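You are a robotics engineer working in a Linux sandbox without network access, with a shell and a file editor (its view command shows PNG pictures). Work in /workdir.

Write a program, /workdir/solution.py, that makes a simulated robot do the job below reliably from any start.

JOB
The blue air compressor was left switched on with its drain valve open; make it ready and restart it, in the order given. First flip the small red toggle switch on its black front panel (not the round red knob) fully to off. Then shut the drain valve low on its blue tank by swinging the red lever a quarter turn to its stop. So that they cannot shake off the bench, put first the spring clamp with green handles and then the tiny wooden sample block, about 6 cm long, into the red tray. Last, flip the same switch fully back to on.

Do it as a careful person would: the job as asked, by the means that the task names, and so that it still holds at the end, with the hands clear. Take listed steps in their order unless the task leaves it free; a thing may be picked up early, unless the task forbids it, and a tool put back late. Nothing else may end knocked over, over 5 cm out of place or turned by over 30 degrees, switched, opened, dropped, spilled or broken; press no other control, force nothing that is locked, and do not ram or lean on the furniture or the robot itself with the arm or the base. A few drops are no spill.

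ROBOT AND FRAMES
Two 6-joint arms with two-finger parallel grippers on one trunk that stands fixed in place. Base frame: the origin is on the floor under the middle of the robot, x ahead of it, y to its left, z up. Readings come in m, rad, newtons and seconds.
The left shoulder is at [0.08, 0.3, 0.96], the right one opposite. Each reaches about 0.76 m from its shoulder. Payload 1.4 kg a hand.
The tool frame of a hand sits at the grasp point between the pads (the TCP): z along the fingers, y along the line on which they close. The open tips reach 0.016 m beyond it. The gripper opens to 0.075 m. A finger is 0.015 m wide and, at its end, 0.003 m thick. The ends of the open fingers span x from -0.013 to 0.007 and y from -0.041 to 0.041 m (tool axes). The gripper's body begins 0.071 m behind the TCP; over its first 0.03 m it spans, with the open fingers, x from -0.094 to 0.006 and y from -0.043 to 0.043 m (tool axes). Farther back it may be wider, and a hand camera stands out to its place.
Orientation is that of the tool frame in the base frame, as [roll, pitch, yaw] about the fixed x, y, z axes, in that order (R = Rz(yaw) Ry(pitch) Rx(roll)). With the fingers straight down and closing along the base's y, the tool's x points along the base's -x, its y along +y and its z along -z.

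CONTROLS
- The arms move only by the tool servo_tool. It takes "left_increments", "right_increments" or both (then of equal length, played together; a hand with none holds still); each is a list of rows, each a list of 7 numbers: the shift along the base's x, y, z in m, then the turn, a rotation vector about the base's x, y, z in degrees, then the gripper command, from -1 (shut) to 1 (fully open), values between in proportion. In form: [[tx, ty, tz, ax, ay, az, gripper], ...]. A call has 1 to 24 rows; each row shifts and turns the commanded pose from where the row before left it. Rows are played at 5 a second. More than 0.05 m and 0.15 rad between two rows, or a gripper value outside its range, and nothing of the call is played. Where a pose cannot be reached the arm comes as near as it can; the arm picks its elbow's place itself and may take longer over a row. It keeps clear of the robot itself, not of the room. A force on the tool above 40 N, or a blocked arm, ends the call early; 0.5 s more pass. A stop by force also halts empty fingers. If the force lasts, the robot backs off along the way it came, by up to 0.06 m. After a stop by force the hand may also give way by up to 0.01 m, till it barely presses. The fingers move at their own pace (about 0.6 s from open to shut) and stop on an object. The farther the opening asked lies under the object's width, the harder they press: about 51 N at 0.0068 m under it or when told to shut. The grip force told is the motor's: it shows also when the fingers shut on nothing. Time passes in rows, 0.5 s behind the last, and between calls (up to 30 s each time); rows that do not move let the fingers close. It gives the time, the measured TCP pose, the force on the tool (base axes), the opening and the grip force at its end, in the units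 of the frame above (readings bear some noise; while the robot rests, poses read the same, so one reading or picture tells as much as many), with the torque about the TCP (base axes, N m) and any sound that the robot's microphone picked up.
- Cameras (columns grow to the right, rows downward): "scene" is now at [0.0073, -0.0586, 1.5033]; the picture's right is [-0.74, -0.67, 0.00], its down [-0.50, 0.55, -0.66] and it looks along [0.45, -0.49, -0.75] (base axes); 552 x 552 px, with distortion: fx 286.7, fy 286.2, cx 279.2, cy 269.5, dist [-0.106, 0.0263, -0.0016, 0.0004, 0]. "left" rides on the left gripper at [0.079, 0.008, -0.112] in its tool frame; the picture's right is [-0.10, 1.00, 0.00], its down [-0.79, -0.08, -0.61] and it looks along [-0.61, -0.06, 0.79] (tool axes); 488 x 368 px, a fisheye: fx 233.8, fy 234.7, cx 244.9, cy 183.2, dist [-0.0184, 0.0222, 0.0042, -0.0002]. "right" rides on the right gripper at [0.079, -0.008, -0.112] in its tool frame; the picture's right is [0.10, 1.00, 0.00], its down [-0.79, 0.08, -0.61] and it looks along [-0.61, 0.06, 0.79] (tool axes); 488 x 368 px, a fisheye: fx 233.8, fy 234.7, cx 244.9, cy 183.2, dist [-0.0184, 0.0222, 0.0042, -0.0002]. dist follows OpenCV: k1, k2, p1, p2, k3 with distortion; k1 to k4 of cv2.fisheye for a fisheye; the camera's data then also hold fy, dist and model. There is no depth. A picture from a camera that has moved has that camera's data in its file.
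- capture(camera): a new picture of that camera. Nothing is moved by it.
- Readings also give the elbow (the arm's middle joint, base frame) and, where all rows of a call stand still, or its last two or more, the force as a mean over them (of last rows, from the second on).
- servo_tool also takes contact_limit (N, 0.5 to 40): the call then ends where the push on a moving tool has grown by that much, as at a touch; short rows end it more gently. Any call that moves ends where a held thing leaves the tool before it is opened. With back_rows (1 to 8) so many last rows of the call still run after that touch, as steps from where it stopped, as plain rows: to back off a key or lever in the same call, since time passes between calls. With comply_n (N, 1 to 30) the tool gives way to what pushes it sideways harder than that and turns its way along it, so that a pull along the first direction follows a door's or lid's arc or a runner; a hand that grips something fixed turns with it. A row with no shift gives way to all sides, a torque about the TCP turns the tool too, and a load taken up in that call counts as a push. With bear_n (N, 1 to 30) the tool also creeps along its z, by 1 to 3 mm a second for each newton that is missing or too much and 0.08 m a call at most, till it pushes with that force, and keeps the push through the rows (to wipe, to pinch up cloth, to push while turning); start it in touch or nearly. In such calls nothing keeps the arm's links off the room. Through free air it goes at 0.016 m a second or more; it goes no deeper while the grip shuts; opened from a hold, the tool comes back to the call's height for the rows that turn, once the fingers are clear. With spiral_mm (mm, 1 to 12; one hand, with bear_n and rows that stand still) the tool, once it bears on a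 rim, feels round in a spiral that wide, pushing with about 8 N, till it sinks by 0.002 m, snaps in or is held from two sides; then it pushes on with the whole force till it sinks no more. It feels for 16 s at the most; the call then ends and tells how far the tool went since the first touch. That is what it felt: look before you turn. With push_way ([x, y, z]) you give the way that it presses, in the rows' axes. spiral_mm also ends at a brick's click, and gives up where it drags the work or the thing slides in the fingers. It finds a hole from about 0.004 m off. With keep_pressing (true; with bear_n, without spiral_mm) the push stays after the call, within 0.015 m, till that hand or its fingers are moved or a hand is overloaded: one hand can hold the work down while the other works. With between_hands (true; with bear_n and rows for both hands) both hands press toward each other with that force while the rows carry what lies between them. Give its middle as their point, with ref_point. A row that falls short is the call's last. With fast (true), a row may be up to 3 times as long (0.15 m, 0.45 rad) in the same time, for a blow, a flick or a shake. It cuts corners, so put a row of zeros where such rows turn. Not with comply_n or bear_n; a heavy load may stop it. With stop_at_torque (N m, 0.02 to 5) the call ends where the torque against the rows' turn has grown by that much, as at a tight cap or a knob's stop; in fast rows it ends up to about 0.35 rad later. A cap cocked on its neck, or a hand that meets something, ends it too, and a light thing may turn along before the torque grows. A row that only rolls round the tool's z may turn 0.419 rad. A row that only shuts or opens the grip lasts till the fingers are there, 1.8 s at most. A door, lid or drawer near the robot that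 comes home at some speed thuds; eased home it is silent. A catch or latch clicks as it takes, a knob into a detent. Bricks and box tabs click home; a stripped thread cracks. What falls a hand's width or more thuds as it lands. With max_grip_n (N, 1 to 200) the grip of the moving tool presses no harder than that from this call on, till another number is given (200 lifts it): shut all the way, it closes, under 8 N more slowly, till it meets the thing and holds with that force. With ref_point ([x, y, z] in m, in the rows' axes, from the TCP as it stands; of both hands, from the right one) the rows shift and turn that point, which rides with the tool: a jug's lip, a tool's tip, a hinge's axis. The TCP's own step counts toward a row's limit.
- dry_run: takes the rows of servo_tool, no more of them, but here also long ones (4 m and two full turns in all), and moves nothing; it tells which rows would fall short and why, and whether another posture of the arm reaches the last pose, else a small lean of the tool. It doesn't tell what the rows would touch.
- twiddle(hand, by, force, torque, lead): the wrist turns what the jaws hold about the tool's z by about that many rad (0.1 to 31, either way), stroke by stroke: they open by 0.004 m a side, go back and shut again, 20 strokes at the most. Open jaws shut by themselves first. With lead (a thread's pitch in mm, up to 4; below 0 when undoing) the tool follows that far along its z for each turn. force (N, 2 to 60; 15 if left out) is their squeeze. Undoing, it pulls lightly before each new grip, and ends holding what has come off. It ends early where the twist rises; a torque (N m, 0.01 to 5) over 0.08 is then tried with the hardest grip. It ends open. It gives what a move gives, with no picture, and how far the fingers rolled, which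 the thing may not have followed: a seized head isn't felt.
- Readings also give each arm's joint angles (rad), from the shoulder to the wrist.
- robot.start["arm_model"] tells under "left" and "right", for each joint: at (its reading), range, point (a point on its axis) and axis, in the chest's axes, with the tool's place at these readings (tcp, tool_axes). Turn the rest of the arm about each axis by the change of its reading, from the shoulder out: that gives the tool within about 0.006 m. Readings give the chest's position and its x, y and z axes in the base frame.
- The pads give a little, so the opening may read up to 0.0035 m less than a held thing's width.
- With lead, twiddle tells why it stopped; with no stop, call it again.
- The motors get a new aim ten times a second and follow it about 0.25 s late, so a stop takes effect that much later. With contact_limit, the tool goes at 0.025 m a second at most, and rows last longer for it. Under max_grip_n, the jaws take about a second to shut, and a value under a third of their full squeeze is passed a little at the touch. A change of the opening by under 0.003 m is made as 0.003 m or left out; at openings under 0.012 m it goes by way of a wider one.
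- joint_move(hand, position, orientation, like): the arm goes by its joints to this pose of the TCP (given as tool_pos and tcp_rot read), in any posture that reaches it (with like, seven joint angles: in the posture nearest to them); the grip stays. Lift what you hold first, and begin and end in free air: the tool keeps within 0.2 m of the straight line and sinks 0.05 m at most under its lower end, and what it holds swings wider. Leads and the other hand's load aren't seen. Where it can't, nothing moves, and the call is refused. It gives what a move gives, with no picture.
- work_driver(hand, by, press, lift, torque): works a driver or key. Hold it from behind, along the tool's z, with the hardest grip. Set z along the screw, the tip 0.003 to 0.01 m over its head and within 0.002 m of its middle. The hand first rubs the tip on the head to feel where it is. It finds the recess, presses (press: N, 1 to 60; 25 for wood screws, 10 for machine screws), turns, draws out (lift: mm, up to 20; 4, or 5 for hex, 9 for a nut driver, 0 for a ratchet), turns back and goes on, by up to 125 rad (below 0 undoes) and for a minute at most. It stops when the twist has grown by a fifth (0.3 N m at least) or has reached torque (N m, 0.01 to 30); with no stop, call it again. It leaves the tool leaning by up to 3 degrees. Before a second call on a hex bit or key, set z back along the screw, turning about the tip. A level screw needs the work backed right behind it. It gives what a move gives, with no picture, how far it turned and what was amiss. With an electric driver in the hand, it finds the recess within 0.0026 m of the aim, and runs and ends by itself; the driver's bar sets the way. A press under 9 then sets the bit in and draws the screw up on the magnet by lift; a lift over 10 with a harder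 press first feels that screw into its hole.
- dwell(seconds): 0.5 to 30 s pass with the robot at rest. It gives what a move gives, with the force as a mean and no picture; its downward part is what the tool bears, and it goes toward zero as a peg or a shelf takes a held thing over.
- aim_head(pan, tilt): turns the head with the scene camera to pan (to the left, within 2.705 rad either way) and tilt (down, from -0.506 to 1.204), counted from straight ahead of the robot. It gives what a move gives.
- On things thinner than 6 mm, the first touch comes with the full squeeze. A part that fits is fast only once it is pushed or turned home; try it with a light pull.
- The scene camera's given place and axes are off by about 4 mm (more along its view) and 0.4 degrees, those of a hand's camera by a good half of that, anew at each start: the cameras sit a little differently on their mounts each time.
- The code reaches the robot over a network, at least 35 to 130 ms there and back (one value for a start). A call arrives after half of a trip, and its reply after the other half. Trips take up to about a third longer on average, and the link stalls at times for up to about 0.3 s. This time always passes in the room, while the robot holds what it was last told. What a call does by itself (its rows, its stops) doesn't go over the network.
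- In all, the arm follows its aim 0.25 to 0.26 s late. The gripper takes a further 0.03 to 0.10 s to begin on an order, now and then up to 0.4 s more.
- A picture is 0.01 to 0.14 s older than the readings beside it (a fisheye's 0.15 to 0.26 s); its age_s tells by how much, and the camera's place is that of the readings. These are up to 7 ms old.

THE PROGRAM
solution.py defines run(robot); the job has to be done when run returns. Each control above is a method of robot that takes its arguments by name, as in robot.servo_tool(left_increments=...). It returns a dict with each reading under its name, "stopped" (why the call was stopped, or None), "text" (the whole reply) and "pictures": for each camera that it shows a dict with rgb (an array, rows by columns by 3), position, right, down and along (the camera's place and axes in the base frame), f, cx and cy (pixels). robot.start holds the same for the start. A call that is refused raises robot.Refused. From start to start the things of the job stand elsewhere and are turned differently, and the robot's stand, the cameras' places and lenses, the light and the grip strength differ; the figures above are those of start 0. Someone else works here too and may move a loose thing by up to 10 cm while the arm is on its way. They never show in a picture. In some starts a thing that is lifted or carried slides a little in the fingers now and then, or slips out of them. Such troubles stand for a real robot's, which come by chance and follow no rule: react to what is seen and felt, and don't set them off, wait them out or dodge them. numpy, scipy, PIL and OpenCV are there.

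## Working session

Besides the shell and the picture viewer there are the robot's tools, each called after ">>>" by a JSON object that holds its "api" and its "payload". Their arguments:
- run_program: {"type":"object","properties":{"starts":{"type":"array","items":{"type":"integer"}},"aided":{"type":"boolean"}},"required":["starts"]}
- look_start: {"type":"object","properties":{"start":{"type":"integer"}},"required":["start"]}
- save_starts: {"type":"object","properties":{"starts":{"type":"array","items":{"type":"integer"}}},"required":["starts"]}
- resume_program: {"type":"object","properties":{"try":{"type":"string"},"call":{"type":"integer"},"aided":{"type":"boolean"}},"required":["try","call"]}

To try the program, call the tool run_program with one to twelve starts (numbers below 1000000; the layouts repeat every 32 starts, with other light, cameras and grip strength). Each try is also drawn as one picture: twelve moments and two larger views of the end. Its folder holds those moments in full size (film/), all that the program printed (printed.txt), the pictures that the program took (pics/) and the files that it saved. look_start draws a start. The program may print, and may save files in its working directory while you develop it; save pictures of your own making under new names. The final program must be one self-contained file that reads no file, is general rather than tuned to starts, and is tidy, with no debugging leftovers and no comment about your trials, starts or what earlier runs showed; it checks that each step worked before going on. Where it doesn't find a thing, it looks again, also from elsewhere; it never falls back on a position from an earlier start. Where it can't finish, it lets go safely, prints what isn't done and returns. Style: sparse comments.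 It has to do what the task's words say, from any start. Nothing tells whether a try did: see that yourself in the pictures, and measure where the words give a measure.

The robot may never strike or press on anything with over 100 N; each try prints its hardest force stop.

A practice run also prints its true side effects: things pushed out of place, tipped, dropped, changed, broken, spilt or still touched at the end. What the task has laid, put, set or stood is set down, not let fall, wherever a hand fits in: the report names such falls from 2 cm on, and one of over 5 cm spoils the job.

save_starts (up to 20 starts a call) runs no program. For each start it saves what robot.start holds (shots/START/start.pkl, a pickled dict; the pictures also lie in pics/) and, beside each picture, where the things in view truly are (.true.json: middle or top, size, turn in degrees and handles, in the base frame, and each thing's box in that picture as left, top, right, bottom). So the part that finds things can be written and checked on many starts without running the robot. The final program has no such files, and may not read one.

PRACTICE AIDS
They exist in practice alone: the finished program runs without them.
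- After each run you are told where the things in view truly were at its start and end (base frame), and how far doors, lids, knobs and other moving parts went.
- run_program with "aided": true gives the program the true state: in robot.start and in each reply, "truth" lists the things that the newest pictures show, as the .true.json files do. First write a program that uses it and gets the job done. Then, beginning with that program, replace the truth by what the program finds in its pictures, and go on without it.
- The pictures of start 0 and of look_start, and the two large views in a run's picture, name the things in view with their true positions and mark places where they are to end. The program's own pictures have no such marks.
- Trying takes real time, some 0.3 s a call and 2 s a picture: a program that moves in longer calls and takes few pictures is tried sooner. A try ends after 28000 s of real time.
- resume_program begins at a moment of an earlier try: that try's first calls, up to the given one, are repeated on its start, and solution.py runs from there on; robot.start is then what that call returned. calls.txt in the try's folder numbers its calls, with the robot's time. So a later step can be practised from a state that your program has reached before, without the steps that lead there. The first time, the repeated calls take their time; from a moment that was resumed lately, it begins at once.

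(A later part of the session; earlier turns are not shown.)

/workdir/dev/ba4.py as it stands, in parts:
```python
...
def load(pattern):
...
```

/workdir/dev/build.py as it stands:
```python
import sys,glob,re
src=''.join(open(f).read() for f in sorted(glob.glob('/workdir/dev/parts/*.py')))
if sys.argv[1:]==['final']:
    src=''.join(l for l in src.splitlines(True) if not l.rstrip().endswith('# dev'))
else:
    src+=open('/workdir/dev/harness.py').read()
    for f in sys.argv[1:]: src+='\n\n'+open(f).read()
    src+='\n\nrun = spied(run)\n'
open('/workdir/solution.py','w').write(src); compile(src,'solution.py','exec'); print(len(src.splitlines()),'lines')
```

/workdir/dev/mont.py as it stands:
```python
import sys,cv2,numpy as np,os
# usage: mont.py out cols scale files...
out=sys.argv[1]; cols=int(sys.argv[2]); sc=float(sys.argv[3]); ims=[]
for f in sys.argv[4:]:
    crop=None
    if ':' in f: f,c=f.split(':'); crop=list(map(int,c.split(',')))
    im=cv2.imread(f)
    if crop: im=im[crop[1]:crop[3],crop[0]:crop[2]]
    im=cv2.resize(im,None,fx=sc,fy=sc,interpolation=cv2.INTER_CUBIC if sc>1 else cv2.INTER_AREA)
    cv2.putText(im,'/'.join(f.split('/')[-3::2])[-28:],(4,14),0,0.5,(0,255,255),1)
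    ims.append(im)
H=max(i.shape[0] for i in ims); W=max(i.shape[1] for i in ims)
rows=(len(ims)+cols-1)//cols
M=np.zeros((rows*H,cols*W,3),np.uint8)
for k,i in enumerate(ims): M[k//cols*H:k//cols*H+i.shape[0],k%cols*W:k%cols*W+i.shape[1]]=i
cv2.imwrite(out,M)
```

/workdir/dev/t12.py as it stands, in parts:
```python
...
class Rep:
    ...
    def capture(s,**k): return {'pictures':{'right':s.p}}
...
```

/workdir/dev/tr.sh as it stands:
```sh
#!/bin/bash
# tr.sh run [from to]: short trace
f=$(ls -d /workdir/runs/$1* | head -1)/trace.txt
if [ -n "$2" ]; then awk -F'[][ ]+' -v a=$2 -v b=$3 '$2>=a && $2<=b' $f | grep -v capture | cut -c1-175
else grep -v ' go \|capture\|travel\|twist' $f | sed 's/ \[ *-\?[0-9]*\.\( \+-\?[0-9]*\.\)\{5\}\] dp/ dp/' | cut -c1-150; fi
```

```bash
cd /workdir; dev/tr.sh 020_start26 138 175 | cut -c1-200; ls runs/020_start26/fit_1[3-9]*; python dev/mont.py /tmp/a.png 3 1 runs/020_start2/fit_099_clamp.jpg runs/020_start2/fit_113_clamp.jpg runs/020_start2/fit_109_clamp.jpg
```

```text
[138 226.5]   go l 0 [-2.4  0.9 -3.8] 0.9 deg moved [  -0. -279.    6.    5.    0.    3.] lag [  1. -10.  -9.  -1.  -4.  -3.]
[138 226.5] lifted clamp 0.0411
[138 226.5] berth [0.015 0.015 0.   ] 4.78
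[138 226.5]  travel left 3 cost 0.17 margin 0.022
[140 235.1]   go l 0 [-0.4  1.3 -4.1] 0.8 deg moved [   82.   728. -1044.   203.  1017.  2541.] lag [  1.  10. -20.   3.   7.   4.]
[142 236.2] look tray left 1.09 marks 0 [ 28.  28. -27.  25.  45.  43.] dp [ 4.  8. -6.] change [-0.  2.  0.] off 3 5 -0
[142 236.2] berth [0.015 0.015 0.   ] 4.66
[142 236.2]  travel left 3 cost 0.04 margin 0.021
[143 240.5]    ! servo_tool {'stopped in row 6 (left hand)': 'the held thing left the tool; the commanded pose is now the measured one'} stopped in row 6 (left hand): the held
[143 240.5] STOPPED stopped in row 6 (left hand): the held thing left the tool; the commanded pose is now the measured one
[144 241.3]  travel left 2 cost 0.18 margin 0.044
[146 248.1]   go l 0 [-0.7 -1.3  3.2] 0.8 deg moved [ 1376. -1397.  1424.  -803.  -431. -1130.] lag [ -1.  -2.   1.  -4. -13. -10.]
[149 250.3] spot tray [0.77 0.   0.   0.  ] off 3 3 -0
[149 250.3] spot block [0.86 0.86 0.   0.  ] off 4 5 1
[149 250.3] spot clamp [0.68 0.   0.   0.  ] off -23 -2 -16
[149 250.3] lookout left 0.47 [-0.66  0.8   0.5   1.16 -0.15  1.74]
[149 250.3]  travel left 2 cost 0.21 margin 0.078
[151 273.0]   go l 0 [0.8 2.  2.3] 0.7 deg moved [-1633.  1302. -1253.   612.  -164.  1729.] lag [-2. 12. -3. -2. -4.  5.]
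[153 274.1] look clamp NOT SEEN 0.32
[153 274.1]  travel left 2 cost 0.21 margin 0.080
[155 287.4]   go l 0 [-1.9 -0.8  3.5] 0.8 deg moved [ 1634. -1306.  1258.  -616.   153. -1729.] lag [ 0. -0.  2. -3.  2. -7.]
[158 289.7] spot tray [0.78 0.   0.   0.  ] off 1 3 -0
[158 289.7] spot block [0.85 0.84 0.   0.  ] off 1 4 0
[158 289.7] spot clamp [0. 0. 0. 0.] 
[161 308.0] spot tray [0.76 0.   0.   0.  ] off 6 3 0
[161 308.0] spot block [0.84 0.84 0.   0.  ] off 6 4 0
[161 308.0] spot clamp [0. 0. 0. 0.] 
[161 308.0] lookout left 0.47 [-0.76  0.66  0.74  1.06 -0.15  1.74]
[161 308.0]  travel left 3 cost 0.21 margin 0.072
[163 331.9]   go l 0 [-1.3  0.1  1. ] 0.3 deg moved [-1736.  1158. -1002.   508.  -153.  1722.] lag [  3.  18. -17.   6.  -2.   5.]
[165 333.0] look clamp NOT SEEN 0.35
[165 333.0] lookout left 0.08 [-0.51  0.55  0.79  1.5  -0.44  0.98]
[165 333.0]  travel left 2 cost 0.07 margin 0.054
[166 341.2]   go l 0 [ 1.8 -1.2  1.1] 0.6 deg moved [ 254.  -94.   29.  453. -279. -744.] lag [  2. -17.  14.  -2.  -8.  -8.]
[168 342.3] look clamp NOT SEEN 0.15
[168 342.3] lookout left 0.07 [-0.89  0.33  1.21  0.92 -0.18  1.7 ]
[168 342.3]  travel left 2 cost 0.08 margin 0.057
[169 350.4]   go l 0 [ 0.9  3.  -0.3] 0.8 deg moved [-384. -222.  429. -579.  243.  710.] lag [ -1. -15.  10.  -9.  11.   3.]
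[171 351.4] look clamp NOT SEEN 0.18
[171 351.4] lookout left 0.09 [-0.04  0.35  1.1   1.28 -0.32  1.3 ]
[171 351.4]  travel left 2 cost 0.10 margin 0.059
[172 360.9]   go l 0 [ 0.7 -0.3 -1. ] 0.6 deg moved [ 850.   17. -109.  345. -132. -386.] lag [  2.   9. -10.   3.  -5.  -7.]
[174 361.9] look clamp NOT SEEN 0.14
[174 361.9] lookout left 0.07 [-0.32  0.5   0.98  0.98  0.11  2.05]
[174 361.9]  travel left 2 cost 0.08 margin 0.058
[175 371.1]   go l 0 [-0.6  3.7  0.1] 0.8 deg moved [-276.  143. -120. -293.  425.  728.] lag [ -3.  14. -12.  -8.   4.   9.]
runs/020_start26/fit_130_clamp.jpg
runs/020_start26/fit_133_clamp.jpg
runs/020_start26/fit_142_tray.jpg
runs/020_start26/fit_149_block.jpg
runs/020_start26/fit_149_clamp.jpg
runs/020_start26/fit_149_tray.jpg
runs/020_start26/fit_153_miss.jpg
runs/020_start26/fit_158_block.jpg
runs/020_start26/fit_158_tray.jpg
runs/020_start26/fit_161_block.jpg
runs/020_start26/fit_161_tray.jpg
runs/020_start26/fit_165_miss.jpg
runs/020_start26/fit_168_miss.jpg
runs/020_start26/fit_171_miss.jpg
runs/020_start26/fit_174_miss.jpg
runs/020_start26/fit_177_miss.jpg
runs/020_start26/fit_180_miss.jpg
runs/020_start26/fit_183_miss.jpg
runs/020_start26/fit_190_block.jpg
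runs/020_start26/fit_190_clamp.jpg
runs/020_start26/fit_190_tray.jpg
runs/020_start26/fit_193_block.jpg
runs/020_start26/fit_193_clamp.jpg
runs/020_start26/fit_193_tray.jpg
runs/020_start26/fit_197_miss.jpg
```

View /tmp/a.png

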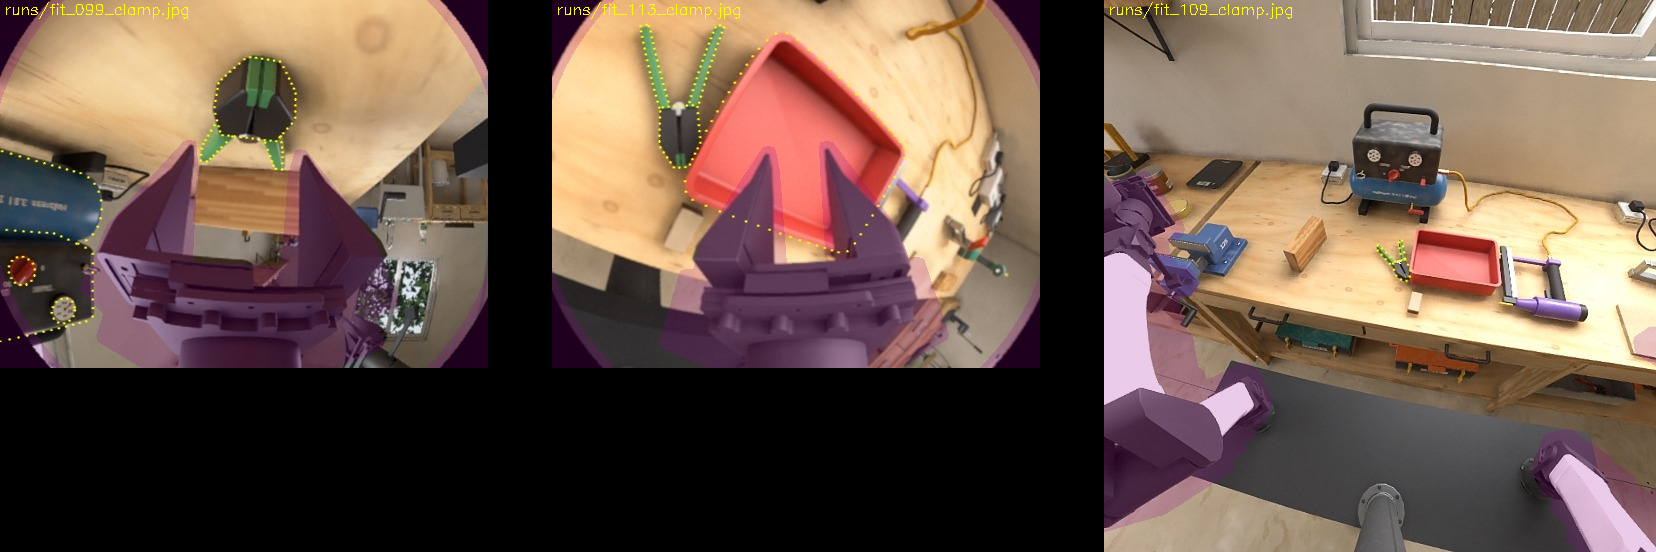

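View /workdir/runs/020_start26/film.png

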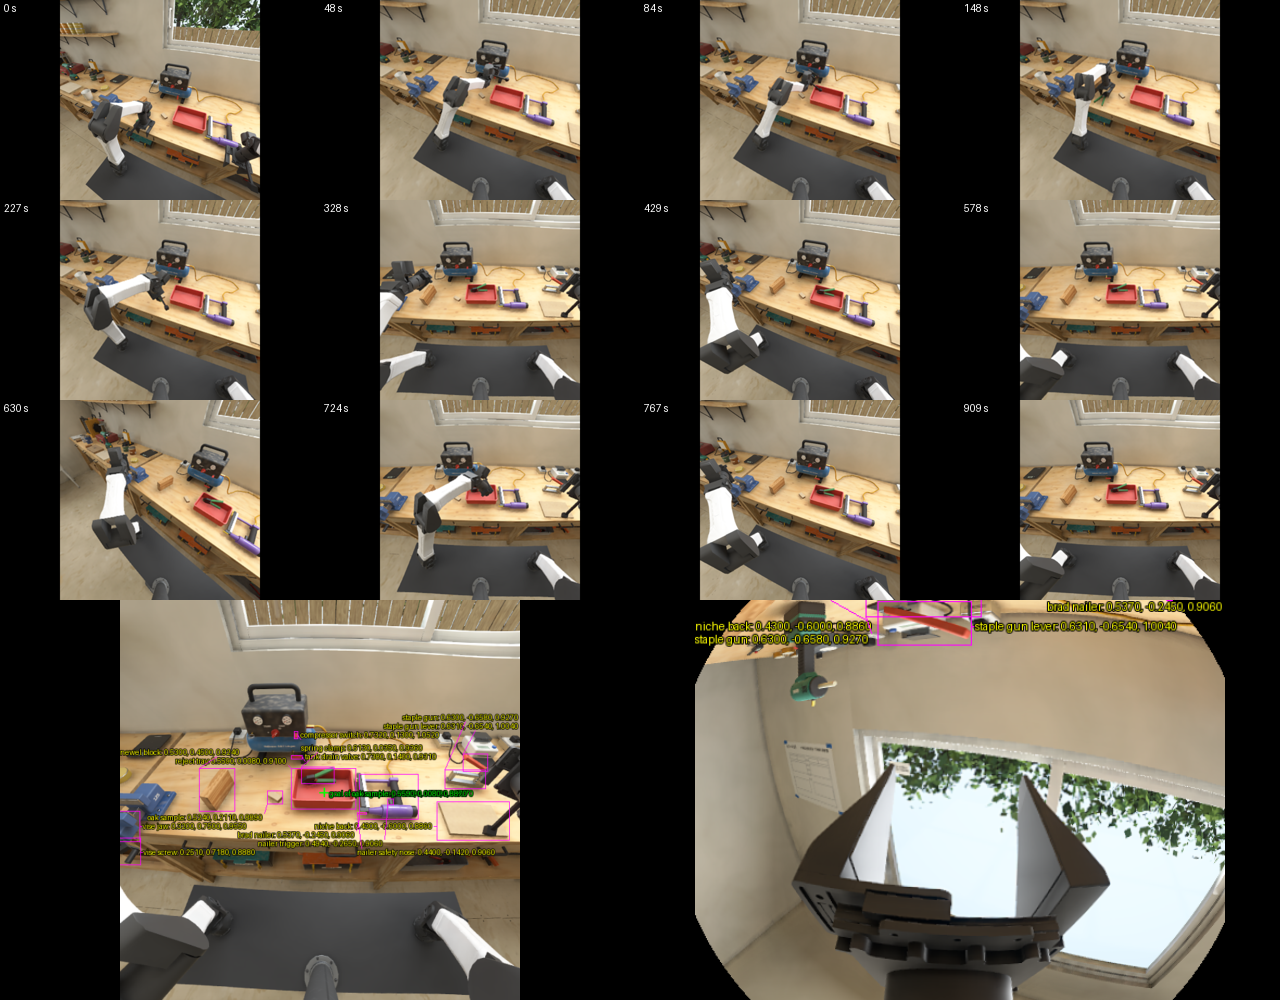

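```bash
cd /workdir; cat > dev/t46.py <<'E'
import pickle,sys,numpy as np
np.set_printoptions(precision=4,suppress=True,linewidth=170)
log=pickle.load(open(f'/workdir/runs/{sys.argv[1]}/log.pkl','rb'))
for n in range(int(sys.argv[2]),int(sys.argv[3])+1):
    name,kw,r=log[n-1]
    if name=='capture': continue
    side=[k for k in kw if k.endswith('_increments')]
    s=side[0].split('_')[0] if side else sys.argv[4]
    print(n,name,len(kw[side[0]]) if side else '', 't',r['t'],r[s+'_tool_pos'],r[s+'_tcp_rot'],r[s+'_width'],r[s+'_gripper_force'],r.get('heard'),r['stopped'])
    for t in r.get('truth') or []:
        if t['name'] in('spring clamp',): print('      ',{k:v for k,v in t.items() if k not in('box','size')})
    if r['stopped']: print(r['text'][:900]); print(np.array(kw[side[0]]))
E
python dev/t46.py 020_start2 101 105 right; python dev/t46.py 020_start26 120 123 left;  python dev/t46.py 020_start26 136 144 left; ls dev/exp*.py; cat dev/exp6.py; ls runs | tail -30
```

```text
101 servo_tool 3 t 150.9 [0.4648, 0.1365, 0.8941] [3.112, 0.653, -2.054] 0.069 0.1 None None
       {'name': 'spring clamp', 'centre': [0.493, 0.161, 0.89], 'yaw': -113.0, 'tilt': 0, 'foot_top_z': [0.88, 0.9]}
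102 servo_tool 2 t 151.9 [0.4669, 0.1365, 0.8924] [3.11, 0.651, -2.056] 0.069 0.0 None None
       {'name': 'spring clamp', 'centre': [0.493, 0.161, 0.89], 'yaw': -113.0, 'tilt': 0, 'foot_top_z': [0.88, 0.9]}
103 servo_tool 1 t 153.4 [0.4679, 0.1359, 0.8927] [3.107, 0.653, -2.059] 0.0414 55.1 None None
       {'name': 'spring clamp', 'centre': [0.493, 0.161, 0.89], 'yaw': -114.0, 'tilt': 0, 'foot_top_z': [0.88, 0.9]}
104 servo_tool 6 t 156.0 [0.4704, 0.137, 0.9914] [-3.101, 0.815, -2.012] 0.0 41.4 None stopped in row 6 (right hand): the held thing left the tool; the commanded pose is now the measured one
       {'name': 'spring clamp', 'centre': [0.534, 0.089, 0.89], 'yaw': -149.0, 'tilt': 180, 'foot_top_z': [0.88, 0.9]}
t: 156.0
left_tool_pos: [0.3216, 0.5552, 1.1856]
left_tcp_rot: [-3.14, 1.387, -2.37]
left_ft_force: [0.3, -0.4, -1.5]
left_torque: [0.05, -0.03, 0.04]
left_width: 0.0338
left_gripper_force: 0.2
left_joint angles: [-0.775, -0.483, 0.0, 1.976, 0.26, 1.566, 0.0]
left_elbow: [-0.013, 0.2281, 1.1939]
right_tool_pos: [0.4704, 0.137, 0.9914]
right_tcp_rot: [-3.101, 0.815, -2.012]
right_ft_force: [0.3, 0.7, 1.2]
right_torque: [0.01, -0.02, -0.02]
right_width: 0.0
right_gripper_force: 41.4
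right_joint angles: [0.775, 0.81, 0.0, 0.813, 0.726, 1.354, -0.246]
right_elbow: [0.2109, -0.152, 1.142]
right joints allow a turn about the tool's z of: [2.269, -1.745]
chest position: [-0.0001, -0.0001, 0.9599]
chest axes: [[1.0, 0.0, 0.0], [0.0, 1.0, 0.0], [0.0, 0.0, 1.0]]
head pan, tilt: [0.202, 0.902]
stopped in row 6 (right hand): the held thing left the tool; the commanded pose is now the measured one
[[ 0.0013  0.0013  0.0159  1.1037 -1.1329  0.     -1.    ]
 [ 0.0012  0.0012  0.0198  1.3665 -1.4027 -0.     -1.    ]
 [ 0.0007  0.0007  0.0198  1.3665 -1.4027  0.     -1.    ]
 [ 0.0002  0.0002  0.0199  1.3665 -1.4027 -0.     -1.    ]
 [-0.0003 -0.0002  0.0199  1.3665 -1.4027 -0.     -1.    ]
 [-0.0007 -0.0007  0.0198  1.3665 -1.4027  0.     -1.    ]]
105 joint_move  t 156.7 [0.4703, 0.137, 0.9915] [-3.101, 0.815, -2.01] 0.0 42.2 None None
       {'name': 'spring clamp', 'centre': [0.534, 0.089, 0.89], 'yaw': -149.0, 'tilt': 180, 'foot_top_z': [0.88, 0.9]}
120 servo_tool 2 t 188.2 [0.432, 0.2199, 0.9055] [-3.068, 0.605, -1.88] 0.069 0.0 None None
       {'name': 'spring clamp', 'centre': [0.459, 0.243, 0.89], 'yaw': -111.0, 'tilt': 0, 'foot_top_z': [0.88, 0.9]}
121 servo_tool 1 t 189.7 [0.4316, 0.2198, 0.9055] [-3.07, 0.607, -1.882] 0.0415 60.2 None None
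       {'name': 'spring clamp', 'centre': [0.46, 0.243, 0.89], 'yaw': -110.0, 'tilt': 0, 'foot_top_z': [0.88, 0.9]}
122 servo_tool 7 t 191.6 [0.4322, 0.2183, 1.003] [-2.756, 0.567, -1.71] 0.0 43.3 None stopped in row 7 (left hand): the held thing left the tool; the commanded pose is now the measured one
       {'name': 'spring clamp', 'centre': [0.458, 0.217, 0.89], 'yaw': -126.0, 'tilt': 0, 'foot_top_z': [0.88, 0.9]}
t: 191.6
left_tool_pos: [0.4322, 0.2183, 1.003]
left_tcp_rot: [-2.756, 0.567, -1.71]
left_ft_force: [3.2, -0.2, -1.3]
left_torque: [-0.05, 0.01, -0.04]
left_width: 0.0
left_gripper_force: 43.3
left_joint angles: [0.372, 0.119, 0.0, 1.674, 1.038, 2.18, 1.592]
left_elbow: [0.1081, 0.2811, 1.2222]
right_tool_pos: [0.3729, -0.4648, 1.1763]
right_tcp_rot: [3.14, 1.352, 2.655]
right_ft_force: [-0.6, 0.6, 0.2]
right_torque: [0.02, 0.02, 0.02]
right_width: 0.0751
right_gripper_force: 0.1
right_joint angles: [-0.485, -0.517, 0.0, 1.998, 0.305, 1.573, 0.0]
right_elbow: [-0.0379, -0.249, 1.1899]
left joints allow a turn about the tool's z of: [3.84, -0.349]
chest position: [0.0, -0.0, 0.9599]
chest axes: [[1.0, 0.0, 0.0], [0.0, 1.0, 0.0], [0.0, 0.0, 1.0]]
head pan, tilt: [0.367, 0.876]
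stopped in row 7 (left hand): the held thing left the tool; the commanded pose is now the measured one
[[ 0.001  -0.0004  0.0066 -0.3788 -0.9915  0.     -1.    ]
 [ 0.0019 -0.0007  0.0168 -0.96   -2.5132 -0.     -1.    ]
 [ 0.0012 -0.0005  0.0169 -0.96   -2.5132  0.     -1.    ]
 [ 0.0004 -0.0002  0.0169 -0.96   -2.5132 -0.     -1.    ]
 [-0.0003  0.0001  0.0169 -0.96   -2.5132 -0.     -1.    ]
 [-0.001   0.0004  0.0169 -0.96   -2.5132  0.     -1.    ]
 [-0.0018  0.0007  0.0168 -0.96   -2.5132 -0.     -1.    ]]
123 joint_move  t 192.4 [0.4322, 0.2187, 1.0025] [-2.758, 0.567, -1.71] 0.0 43.2 None None
       {'name': 'spring clamp', 'centre': [0.458, 0.217, 0.89], 'yaw': -126.0, 'tilt': 0, 'foot_top_z': [0.88, 0.9]}
136 servo_tool 2 t 223.1 [0.4269, 0.2034, 0.9062] [-3.082, 0.602, -2.14] 0.0687 0.0 None None
       {'name': 'spring clamp', 'centre': [0.458, 0.217, 0.89], 'yaw': -126.0, 'tilt': 0, 'foot_top_z': [0.88, 0.9]}
137 servo_tool 1 t 224.6 [0.4272, 0.2032, 0.9058] [-3.08, 0.604, -2.138] 0.0411 59.9 None None
       {'name': 'spring clamp', 'centre': [0.46, 0.217, 0.89], 'yaw': -125.0, 'tilt': 0, 'foot_top_z': [0.88, 0.9]}
138 servo_tool 7 t 226.5 [0.4258, 0.2037, 1.0029] [-2.756, 0.623, -1.953] 0.0411 59.5 None None
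       {'name': 'spring clamp', 'centre': [0.46, 0.216, 0.991], 'yaw': -125.0, 'tilt': 15, 'foot_top_z': [0.972, 1.011]}
139 servo_tool 13 t 231.9 [0.3784, 0.1883, 1.0608] [3.115, 0.605, 2.854] 0.0411 60.3 None None
       {'name': 'spring clamp', 'centre': [0.398, 0.161, 1.044], 'yaw': 163.0, 'tilt': 1, 'foot_top_z': [1.033, 1.054]}
140 servo_tool 13 t 235.1 [0.5795, 0.0916, 1.0137] [2.688, 0.55, 1.351] 0.0411 59.6 None None
       {'name': 'spring clamp', 'centre': [0.563, 0.065, 0.992], 'yaw': 90.0, 'tilt': 21, 'foot_top_z': [0.972, 1.013]}
141 dwell  t 236.2 [0.5795, 0.0916, 1.0138] [2.688, 0.55, 1.351] 0.0411 60.3 None None
       {'name': 'spring clamp', 'centre': [0.563, 0.065, 0.992], 'yaw': 90.0, 'tilt': 21, 'foot_top_z': [0.972, 1.013]}
143 servo_tool 6 t 240.5 [0.5733, 0.0347, 1.0083] [2.704, 0.571, 1.363] 0.0 46.0 None stopped in row 6 (left hand): the held thing left the tool; the commanded pose is now the measured one
       {'name': 'spring clamp', 'centre': [0.613, 0.035, 0.936], 'yaw': 98.0, 'tilt': 90, 'foot_top_z': [0.901, 0.971]}
t: 240.5
left_tool_pos: [0.5733, 0.0347, 1.0083]
left_tcp_rot: [2.704, 0.571, 1.363]
left_ft_force: [0.9, -0.9, 0.6]
left_torque: [-0.01, -0.03, -0.08]
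left_width: 0.0
left_gripper_force: 46.0
left_joint angles: [0.429, 0.862, 0.0, 0.593, 1.086, 1.176, -1.096]
left_elbow: [0.26, 0.208, 1.1319]
right_tool_pos: [0.3728, -0.4648, 1.176]
right_tcp_rot: [3.14, 1.353, 2.653]
right_ft_force: [1.4, -0.1, 0.0]
right_torque: [0.0, 0.02, 0.0]
right_width: 0.0751
right_gripper_force: 0.1
right_joint angles: [-0.485, -0.517, 0.0, 2.0, 0.305, 1.573, 0.0]
right_elbow: [-0.0379, -0.249, 1.1899]
left joints allow a turn about the tool's z of: [0.873, -0.175]
chest position: [0.0, -0.0, 0.9599]
chest axes: [[1.0, 0.0, 0.0], [0.0, 1.0, 0.0], [0.0, 0.0, 1.0]]
head pan, tilt: [0.367, 0.876]
stopped in row 6 (left hand): the held thing left the tool; the commanded pose is now the measured one
[[ 0.0007  0.0016 -0.0008  0.485  -0.0538  0.4328 -1.    ]
 [-0.0054 -0.0275  0.016  -1.1936 -1.1412  0.1518 -1.    ]
 [-0.0078 -0.0273  0.0161 -1.4424 -1.0658  0.1339 -1.    ]
 [ 0.      0.      0.      0.      0.      0.     -1.    ]
 [ 0.003  -0.0014 -0.0249  1.0708  2.3403  0.     -1.    ]
 [ 0.002  -0.0009 -0.025   1.0708  2.3403 -0.     -1.    ]]
144 joint_move  t 241.3 [0.5738, 0.0353, 1.0087] [2.702, 0.571, 1.363] 0.0 46.6 None None
       {'name': 'spring clamp', 'centre': [0.613, 0.035, 0.936], 'yaw': 98.0, 'tilt': 90, 'foot_top_z': [0.901, 0.971]}
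dev/exp2.py
dev/exp3.py
dev/exp4.py
dev/exp5.py
dev/exp6.py
dev/exp_relay.py
def run(robot):
    w = World(robot); w.wake()
    v = w.overview(w.centre)
    snap(v, [], 'scene')
    print(w.centre, [np.round(a.pose()[0], 2) for a in w.arms])
014_start4
014_start5
014_start7
015_start1
015_start10
015_start12
015_start25
015_start26
015_start30
015_start7
015_start9
016_start11
016_start20
016_start22
016_start24
016_start26
016_start29
016_start5
016_start6
017_start24
018_start11
019_start11
020_start11
020_start13
020_start14
020_start17
020_start19
020_start2
020_start26
020_start4
```

```bash
cd /workdir; cat runs/017_start24/printed.txt | head -40; tail -25 runs/017_start24/solution.py; python dev/t46.py 016_start24 1 400 left 2>/dev/null | grep -B6 -A2 "left the tool" | head -40 | cut -c1-200
```

```text
0 285.5 [0.3992, 0.0108, 0.9008] 0.0416 50.4 None None [0.417, 0.051, 0.893]
1 286.6 [0.3985, 0.0097, 0.9081] 0.0416 50.0 None None [0.416, 0.05, 0.9]
2 287.7 [0.3992, 0.0102, 0.918] 0.0416 50.1 None None [0.417, 0.051, 0.91]
3 289.0 [0.3997, 0.0111, 0.9315] 0.033 0.0 stopped in row 2 (right hand): the held thing left the tool; the commanded pose is now the measured one None [0.424, 0.048, 0.89]
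4 290.1 [0.3998, 0.0107, 0.943] 0.0 26.2 None None [0.424, 0.048, 0.89]
5 291.2 [0.4008, 0.0119, 0.9569] 0.0 25.7 None None [0.424, 0.048, 0.89]
6 292.3 [0.3992, 0.0107, 0.9612] 0.0 25.2 None None [0.424, 0.048, 0.89]
7 293.2 [0.3995, 0.0106, 0.9614] 0.0 25.6 None None [0.424, 0.048, 0.89]
8 294.1 [0.3989, 0.01, 0.9625] 0.0 25.5 None None [0.424, 0.048, 0.89]


_look_down = World.look_down


def _recorded(self, arm, forms, near, *a):
    state = dict(poses=dict(self.poses), side=arm.side, error=arm.error.copy(), load=list(arm.load), name=forms[0].name, near=near.copy(), camera=(arm.camera.p, arm.camera.R))
    out = _look_down(self, arm, forms, near, *a)
    state.update(pic={'pictures': STATE['pic']['pictures']}, dwell={k: v for k, v in STATE['dwell'].items() if k != 'pictures'}, true=true_poses(STATE['truth']))
    pickle.dump(state, open('look_%03d.pkl' % STATE['n'], 'wb'))
    return out


World.look_down = _recorded


def run(robot):
    for k in range(9):
        r = robot.servo_tool(right_increments=[[0, 0, 0.011, 0, 0, 0, -1], [0, 0, 0, 0, 0, 0, -1]])
        c = robot.capture(camera='right')
        t = [x for x in c.get('truth', []) if x['name'] == 'spring clamp']
        print(k, r['t'], r['right_tool_pos'], r['right_width'], r['right_gripper_force'], r['stopped'], r.get('heard'), t and t[0]['centre'])


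run = spied(run)
181 servo_tool 3 t 281.9 [0.4031, 0.0116, 0.8969] [3.105, 0.229, -1.574] 0.0691 0.0 None None
       {'name': 'spring clamp', 'centre': [0.42, 0.054, 0.89], 'yaw': -89.0, 'tilt': 0, 'foot_top_z': [0.88, 0.9]}
182 servo_tool 2 t 282.9 [0.4017, 0.013, 0.8971] [3.105, 0.228, -1.569] 0.0691 0.1 None None
       {'name': 'spring clamp', 'centre': [0.42, 0.054, 0.89], 'yaw': -89.0, 'tilt': 0, 'foot_top_z': [0.88, 0.9]}
183 servo_tool 1 t 284.5 [0.4013, 0.0129, 0.897] [3.105, 0.228, -1.567] 0.0416 49.8 None None
       {'name': 'spring clamp', 'centre': [0.42, 0.054, 0.89], 'yaw': -89.0, 'tilt': 0, 'foot_top_z': [0.88, 0.9]}
184 servo_tool 6 t 286.4 [0.4056, 0.0157, 0.9814] [-3.021, 0.354, -1.522] 0.0 39.1 None stopped in row 6 (right hand): the held thing left the tool; the commanded pose is now the measured one
       {'name': 'spring clamp', 'centre': [0.423, 0.052, 0.89], 'yaw': -94.0, 'tilt': 0, 'foot_top_z': [0.88, 0.9]}
t: 286.4
--
right_joint angles: [0.742, 0.607, 0.0, 1.025, 1.185, 1.381, -0.826]
right_elbow: [0.186, -0.1848, 1.177]
right joints allow a turn about the tool's z of: [2.967, -1.222]
chest position: [-0.0001, 0.0, 0.9601]
chest axes: [[1.0, 0.0, 0.0], [0.0, 1.0, 0.0], [0.0, 0.0, 1.0]]
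head pan, tilt: [-0.012, 0.909]
stopped in row 6 (right hand): the held thing left the tool; the commanded pose is now the measured o
[[ 0.0018  0.0016  0.016   1.3987 -1.519  -0.     -1.    ]
 [ 0.0016  0.0014  0.0195  1.6984 -1.8444 -0.     -1.    ]
--
197 servo_tool 3 t 316.9 [0.4014, 0.0127, 0.8968] [3.121, 0.232, -1.649] 0.0691 1.1 None None
       {'name': 'spring clamp', 'centre': [0.423, 0.052, 0.89], 'yaw': -94.0, 'tilt': 0, 'foot_top_z': [0.88, 0.9]}
198 servo_tool 2 t 317.9 [0.4022, 0.0124, 0.8967] [3.117, 0.23, -1.646] 0.0691 0.3 None None
       {'name': 'spring clamp', 'centre': [0.423, 0.052, 0.89], 'yaw': -94.0, 'tilt': 0, 'foot_top_z': [0.88, 0.9]}
199 servo_tool 1 t 319.4 [0.4023, 0.0127, 0.8968] [3.117, 0.229, -1.647] 0.0414 49.6 None None
       {'name': 'spring clamp', 'centre': [0.422, 0.052, 0.89], 'yaw': -95.0, 'tilt': 0, 'foot_top_z': [0.88, 0.9]}
200 servo_tool 6 t 321.1 [0.4048, 0.0139, 0.9646] [-3.049, 0.34, -1.613] 0.0 38.1 None stopped in row 6 (right hand): the held thing left the tool; the commanded pose is now the measured one
       {'name': 'spring clamp', 'centre': [0.426, 0.052, 0.89], 'yaw': -97.0, 'tilt': 0, 'foot_top_z': [0.88, 0.9]}
t: 321.1
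--
right_joint angles: [0.74, 0.618, 0.0, 1.07, 1.143, 1.4, -0.745]
right_elbow: [0.1881, -0.183, 1.1749]
right joints allow a turn about the tool's z of: [2.967, -1.222]
chest position: [-0.0002, 0.0, 0.9601]
chest axes: [[1.0, 0.0, 0.0], [0.0, 1.0, 0.0], [0.0, 0.0, 1.0]]
head pan, tilt: [-0.012, 0.909]
stopped in row 6 (right hand): the held thing left the tool; the commanded pose is now the measured one
[[ 0.0017  0.0016  0.0158  1.3754 -1.51   -0.     -1.    ]
 [ 0.0015  0.0014  0.0196  1.6937 -1.8596  0.     -1.    ]
```

```bash
cd /workdir; for d in runs/01[1-6]_* runs/020_*; do [ -f $d/trace.txt ] || continue; echo -n "$(basename $d): "; grep -a "carry \|lifted\|STOPPED\|down " $d/trace.txt | sed -e 's/.*carry \([a-z]*\) \([lr]\).*lean \(-\?[0-9]*\) \(tilt \(-\?[0-9]*\)\)\?.*/| \1 \2 \3\/\5/' -e 's/.*lifted [a-z]* \(.*\)/L\1/' -e 's/.*held thing left.*/SLIP/' -e 's/.*STOPPED.*/stop/' -e 's/.*down \([0-9.]*\) .*/D\1/' | head -24 | tr '\n' ' '; echo; done | cut -c1-260
```

```text
011_start9: stop | clamp r -24/ L0.0418 | clamp r -24/ L0.0414 | clamp r -24/ L0.0422 | clamp r -24/ L0.0414 | clamp r -24/ L0.0414 | clamp r -24/ L0.0414 | clamp r -24/ L0.0414 | clamp r -24/ L0.0414 | clamp r -24/ L0.0414 | clamp r -24/ L0.0414 | clamp r -24
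012_start9: | clamp r -24/ L0.0414 D0.0414 | block r -24/ 
013_start0: | clamp r 0/ L0.0427 D0.0425 | block r -8/ L0.0595 D0.0595 
013_start16: | clamp r -16/ L0.0406 D0.0406 | clamp r -16/ L0.0418 D0.0418 | clamp r -24/ L0.042 D0.042 | block r -16/ L0.0592 D0.0592 
013_start4: | clamp r -40/ L0.0408 D0.0408 | block r -32/ | block l 0/ | block l -8/ | block l 0/ 
013_start7: | clamp l -32/ SLIP L0.0 | clamp l -24/ L0.0408 D0.0408 | clamp l -32/ L0.0408 D0.0405 | clamp l -32/ L0.0415 D0.0411 
014_start12: | clamp l -24/ L0.041 D0.0408 | block l -24/ L0.0289 D0.0289 
014_start25: stop stop | clamp l -16/ L0.041 D0.0406 | clamp r -32/ L0.041 | clamp r -32/ L0.0413 | clamp r -32/ L0.041 D0.041 | block r -32/ L0.0593 D0.0593 
014_start30: stop stop stop stop | clamp l -24/ L0.0409 D0.0409 | clamp r -16/ L0.0409 D0.0409 | block r -24/ L0.061 D0.0606 
014_start4: | clamp r -40/ L0.0411 D0.0408 | block r -32/ L0.0592 D0.0592 
014_start5: | clamp r -40/ | clamp l -24/ SLIP L0.0 | clamp l -40/ L0.0409 D0.0409 | block l -40/ L0.0294 D0.0294 
014_start7: | clamp l -16/ | clamp l -40/ L0.0405 D0.0405 | clamp l -40/ L0.0411 D0.0411 
015_start1: | clamp l -32/ L0.0416 D0.0416 | block r -16/ L0.0601 D0.0596 
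015_start10: | clamp r -8/ L0.0413 D0.0413 | block r -40/ L0.0286 D0.0286 | block r -8/ L0.0589 D0.0589 
015_start12: | clamp l -40/ L0.0408 D0.0408 | block l -16/ L0.0595 D0.0592 
015_start25: | clamp l -16/ | clamp l -32/ L0.0406 D0.0406 | clamp r -32/ L0.0413 D0.0413 | block r -32/ L0.0593 D0.0593 
015_start26: | clamp l 0/ L0.0411 D0.0411 | clamp l -32/ SLIP L0.0 | clamp l -32/ L0.0425 D0.0415 | block l -32/ L0.0592 | block l -40/ L0.0292 D0.0292 
015_start30: | clamp l -24/ L0.0408 D0.0408 | clamp r 16/ L0.0419 D0.0418 | block r -16/ L0.0608 D0.0606 
015_start7: | clamp l -32/ L0.0428 D0.0428 | block l -40/ L0.0592 D0.0592 
015_start9: | clamp r -24/ L0.0414 D0.0414 | block r -24/ L0.0588 D0.0588 
016_start11: stop | clamp l -48/ L0.0429 D0.0429 | block l -24/ L0.0292 D0.0292 
016_start20: stop | clamp l 16/ L0.0426 D0.0426 | block l -32/ L0.0594 D0.0591 
016_start22: | clamp l 0/ L0.0417 D0.0417 | clamp r -24/ L0.0425 D0.0425 | block r -40/ L0.0593 D0.0593 
016_start24: | clamp r -24/ | clamp l -16/ L0.0411 D0.0411 | clamp r -16/ SLIP L0.0 | clamp r -16/ SLIP L0.0 | clamp r -24/ L0.0411 D0.0411 | block r -32/ L0.029 D0.029 
016_start26: | clamp l -48/ L0.0411 D0.0411 | block l -24/ L0.0286 D0.0286 
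016_start29: | clamp l 40/ SLIP L0.0 | clamp l 0/ SLIP L0.0 | clamp l 0/ L0.0429 D0.0426 | clamp l -32/ L0.0411 D0.0411 | block l -32/ L0.0291 D0.0291 
016_start5: | clamp l 16/ L0.0423 D0.0423 | block l -40/ L0.0294 D0.0294 | block l -32/ L0.0592 D0.0592 
016_start6: | clamp l -32/ L0.0432 D0.0432 | block r -32/ L0.06 D0.0598 
020_start11: stop | clamp l 8/-11 L0.0429 D0.0429 | block l -16/0 L0.0592 D0.0592 
020_start13: | clamp r -24/11 SLIP L0.0 | clamp r -24/11 L0.0437 D0.043 | block r -24/0 L0.0595 D0.0595 
020_start14: | clamp l -16/0 L0.041 D0.041 | clamp r -24/-11 SLIP L0.0 | clamp r -24/-11 L0.041 D0.041 | block r -8/0 L0.0293 D0.0293 
020_start17: | clamp l -16/-11 L0.0414 D0.0412 | block l -24/0 L0.0292 D0.029 
020_start19: | clamp l 0/0 L0.0419 D0.0419 | clamp r -16/0 L0.0416 D0.0416 | block r -8/0 L0.0291 D0.0291 
020_start2: | clamp r -40/-11 SLIP L0.0 
020_start26: | clamp l 0/0 L0.0411 D0.0411 | clamp l -32/11 SLIP L0.0 | clamp l -32/11 L0.0411 SLIP 
020_start4: | clamp l -40/11 L0.0411 D0.0411 | block r -24/0 L0.0592 D0.0592 
```

```bash
cd /workdir; cat > dev/exp_slip.py <<'E'
def run(robot):
    def tell(k, r, pic=True):
        c = robot.capture(camera='right') if pic else r
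        t = [x for x in c.get('truth', []) if x['name'] == 'spring clamp']
        print(k, r['t'], r['right_tool_pos'], r['right_width'], r['right_gripper_force'], r['stopped'], r.get('heard'), t and (t[0]['centre'], t[0]['yaw'], t[0]['tilt']))
        return r['stopped']
    for k in range(16):
        if tell(k, robot.servo_tool(right_increments=[[0, 0, 0.0075, 0.5, -0.5, 0, -1]])): break
E
python dev/build.py dev/exp_slip.py
```

```text
1644 lines
```

>>> {"api": "resume_program", "payload": {"try": "020_start2", "call": 103, "aided": true}}

```text
start 2: the program ran to its end; ended at 166 s after 26 calls; force stops 0; side effects: pinch clamp was dropped, not set down; spring clamp was let fall 7 cm into its place; picture: runs/021_start2/film.png
truly, at the start (base frame, m): compressor switch middle [0.731, 0.03, 1.064], turned to 24.0 degrees (shut -24.0, open 24.0); tank drain valve middle [0.737, 0.06, 0.951], turned to 90.0 degrees (shut 0.0, open 90.0); spring clamp middle [0.493, 0.161, 0.89], turned -113.0 degrees; reject tray middle [0.558, -0.095, 0.91], turned 90.0 degrees; oak sample middle [0.409, -0.001, 0.889], turned 176.0 degrees; nailer safety nose middle [0.44, -0.242, 0.906], slid to -0.0 (shut 0.0, open 0.006); spring clamp handle middle [0.454, 0.168, 0.89], turned to -0.0 degrees (shut 0.0, open 38.0); brad nailer middle [0.537, -0.345, 0.906], turned 90.0 degrees; newel block middle [0.53, 0.35, 0.924], turned -10.0 degrees; nailer magazine middle [0.56, -0.251, 0.904], slid to 0.0 (shut 0.0, open 0.11); pulls drawer middle [0.564, -0.173, 0.761], slid to 0.0 (shut 0.0, open 0.328); hinges drawer middle [0.564, 0.443, 0.761], slid to 0.0 (shut 0.0, open 0.328); nailer magazine catch middle [0.625, -0.236, 0.906], turned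 to -0.0 degrees (shut 0.0, open 14.0); niche back middle [0.43, -0.7, 0.886], turned -93.0 degrees
truly, at the end (base frame, m): compressor switch middle [0.731, 0.03, 1.052], turned to -24.0 degrees (shut -24.0, open 24.0); tank drain valve middle [0.737, 0.041, 0.931], turned to -0.0 degrees (shut 0.0, open 90.0); spring clamp middle [0.489, 0.141, 0.89], turned -119.0 degrees; reject tray middle [0.558, -0.095, 0.91], turned 90.0 degrees; oak sample middle [0.409, -0.001, 0.889], turned 176.0 degrees; spring clamp handle middle [0.45, 0.152, 0.89], turned to -0.0 degrees (shut 0.0, open 38.0); newel block middle [0.53, 0.35, 0.924], turned -10.0 degrees; vise jaw middle [0.32, 0.65, 0.955], slid to 0.0493 (shut 0.0, open 0.1); air regulator knob middle [0.735, 0.12, 1.058], turned to 45.0 degrees (shut -90.0, open 90.0); safety valve ring middle [0.725, 0.22, 1.058], slid to -0.0 (shut 0.0, open 0.008); vise screw middle [0.251, 0.618, 0.888], turned to 3547.5 degrees (shut 0.0, open 7200.0); air compressor middle [0.827, 0.12, 1.057], turned -90.0 degrees; hinges drawer middle [0.564, 0.443, 0.761], slid to 0.0 (shut 0.0, open 0.328); pulls drawer middle [0.564, -0.173, 0.761], slid to 0.0 (shut 0.0, open 0.328); nailer magazine middle [0.56, -0.251, 0.904], slid to 0.0 (shut 0.0, open 0.11); nailer magazine catch middle [0.625, -0.236, 0.906], turned to -0.0 degrees (shut 0.0, open 14.0)
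truly, parts that move: compressor switch turns from -24 (shut) to 24 (open) degrees: 24 at the start, -24 to 24 on the way, -24 at the end; tank drain valve turns from 0 (shut) to 90 (open) degrees: 90 at the start, -0 to 90 on the way, -0 at the end; nailer safety nose slides from 0 (shut) to 6 (open) mm: -0 at the start, -0 to -0 on the way, -0 at the end; spring clamp handle turns from 0 (shut) to 38 (open) degrees: -0 at the start, -0 to -0 on the way, -0 at the end; nailer magazine slides from 0 (shut) to 110 (open) mm: 0 at the start, 0 to 0 on the way, 0 at the end; pulls drawer slides from 0 (shut) to 328 (open) mm: 0 at the start, 0 to 0 on the way, 0 at the end; hinges drawer slides from 0 (shut) to 328 (open) mm: 0 at the start, 0 to 0 on the way, 0 at the end; nailer magazine catch turns from 0 (shut) to 14 (open) degrees: -0 at the start, -0 to -0 on the way, -0 at the end
0 154.2 [0.4675, 0.1363, 0.8933] 0.0414 55.1 None None ([0.493, 0.161, 0.89], -114.0, 0)
1 155.0 [0.4676, 0.136, 0.8933] 0.0414 55.2 None None ([0.493, 0.161, 0.89], -114.0, 0)
2 155.8 [0.4665, 0.1338, 0.8935] 0.0414 55.3 None None ([0.492, 0.159, 0.89], -114.0, 0)
3 156.6 [0.4642, 0.1328, 0.8995] 0.0414 54.6 None None ([0.49, 0.157, 0.897], -114.0, 0)
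4 157.5 [0.4649, 0.1326, 0.9079] 0.0414 54.9 None None ([0.491, 0.158, 0.906], -114.0, 1)
5 158.3 [0.4655, 0.132, 0.9157] 0.0414 55.0 None None ([0.491, 0.158, 0.914], -114.0, 2)
6 159.1 [0.465, 0.1313, 0.9227] 0.0414 54.7 None None ([0.49, 0.157, 0.922], -114.0, 2)
7 160.1 [0.4658, 0.1317, 0.9292] 0.0414 55.3 None None ([0.491, 0.157, 0.928], -114.0, 3)
8 160.9 [0.4666, 0.1323, 0.9337] 0.0414 55.3 None None ([0.492, 0.158, 0.933], -114.0, 3)
9 161.9 [0.4673, 0.1325, 0.9429] 0.0414 55.1 None None ([0.492, 0.158, 0.943], -114.0, 4)
10 162.7 [0.4666, 0.132, 0.95] 0.0414 54.6 None None ([0.492, 0.158, 0.951], -114.0, 5)
11 163.6 [0.4665, 0.1325, 0.9555] 0.0414 55.5 None None ([0.492, 0.158, 0.956], -114.0, 5)
12 165.7 [0.4683, 0.1357, 0.975] 0.0 27.7 stopped in row 1 (right hand): the held thing left the tool; the commanded pose is now the measured one None ([0.489, 0.141, 0.89], -119.0, 0)
```

```bash
cd /workdir
python dev/mont.py /tmp/a.png 3 1 runs/020_start26/fit_142_tray.jpg runs/020_start26/fit_153_miss.jpg runs/020_start26/fit_165_miss.jpg runs/020_start26/fit_149_clamp.jpg runs/020_start26/fit_171_miss.jpg runs/020_start26/fit_174_miss.jpg; cp -r dev/parts dev/parts_v20
```

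```text
(no output)
```

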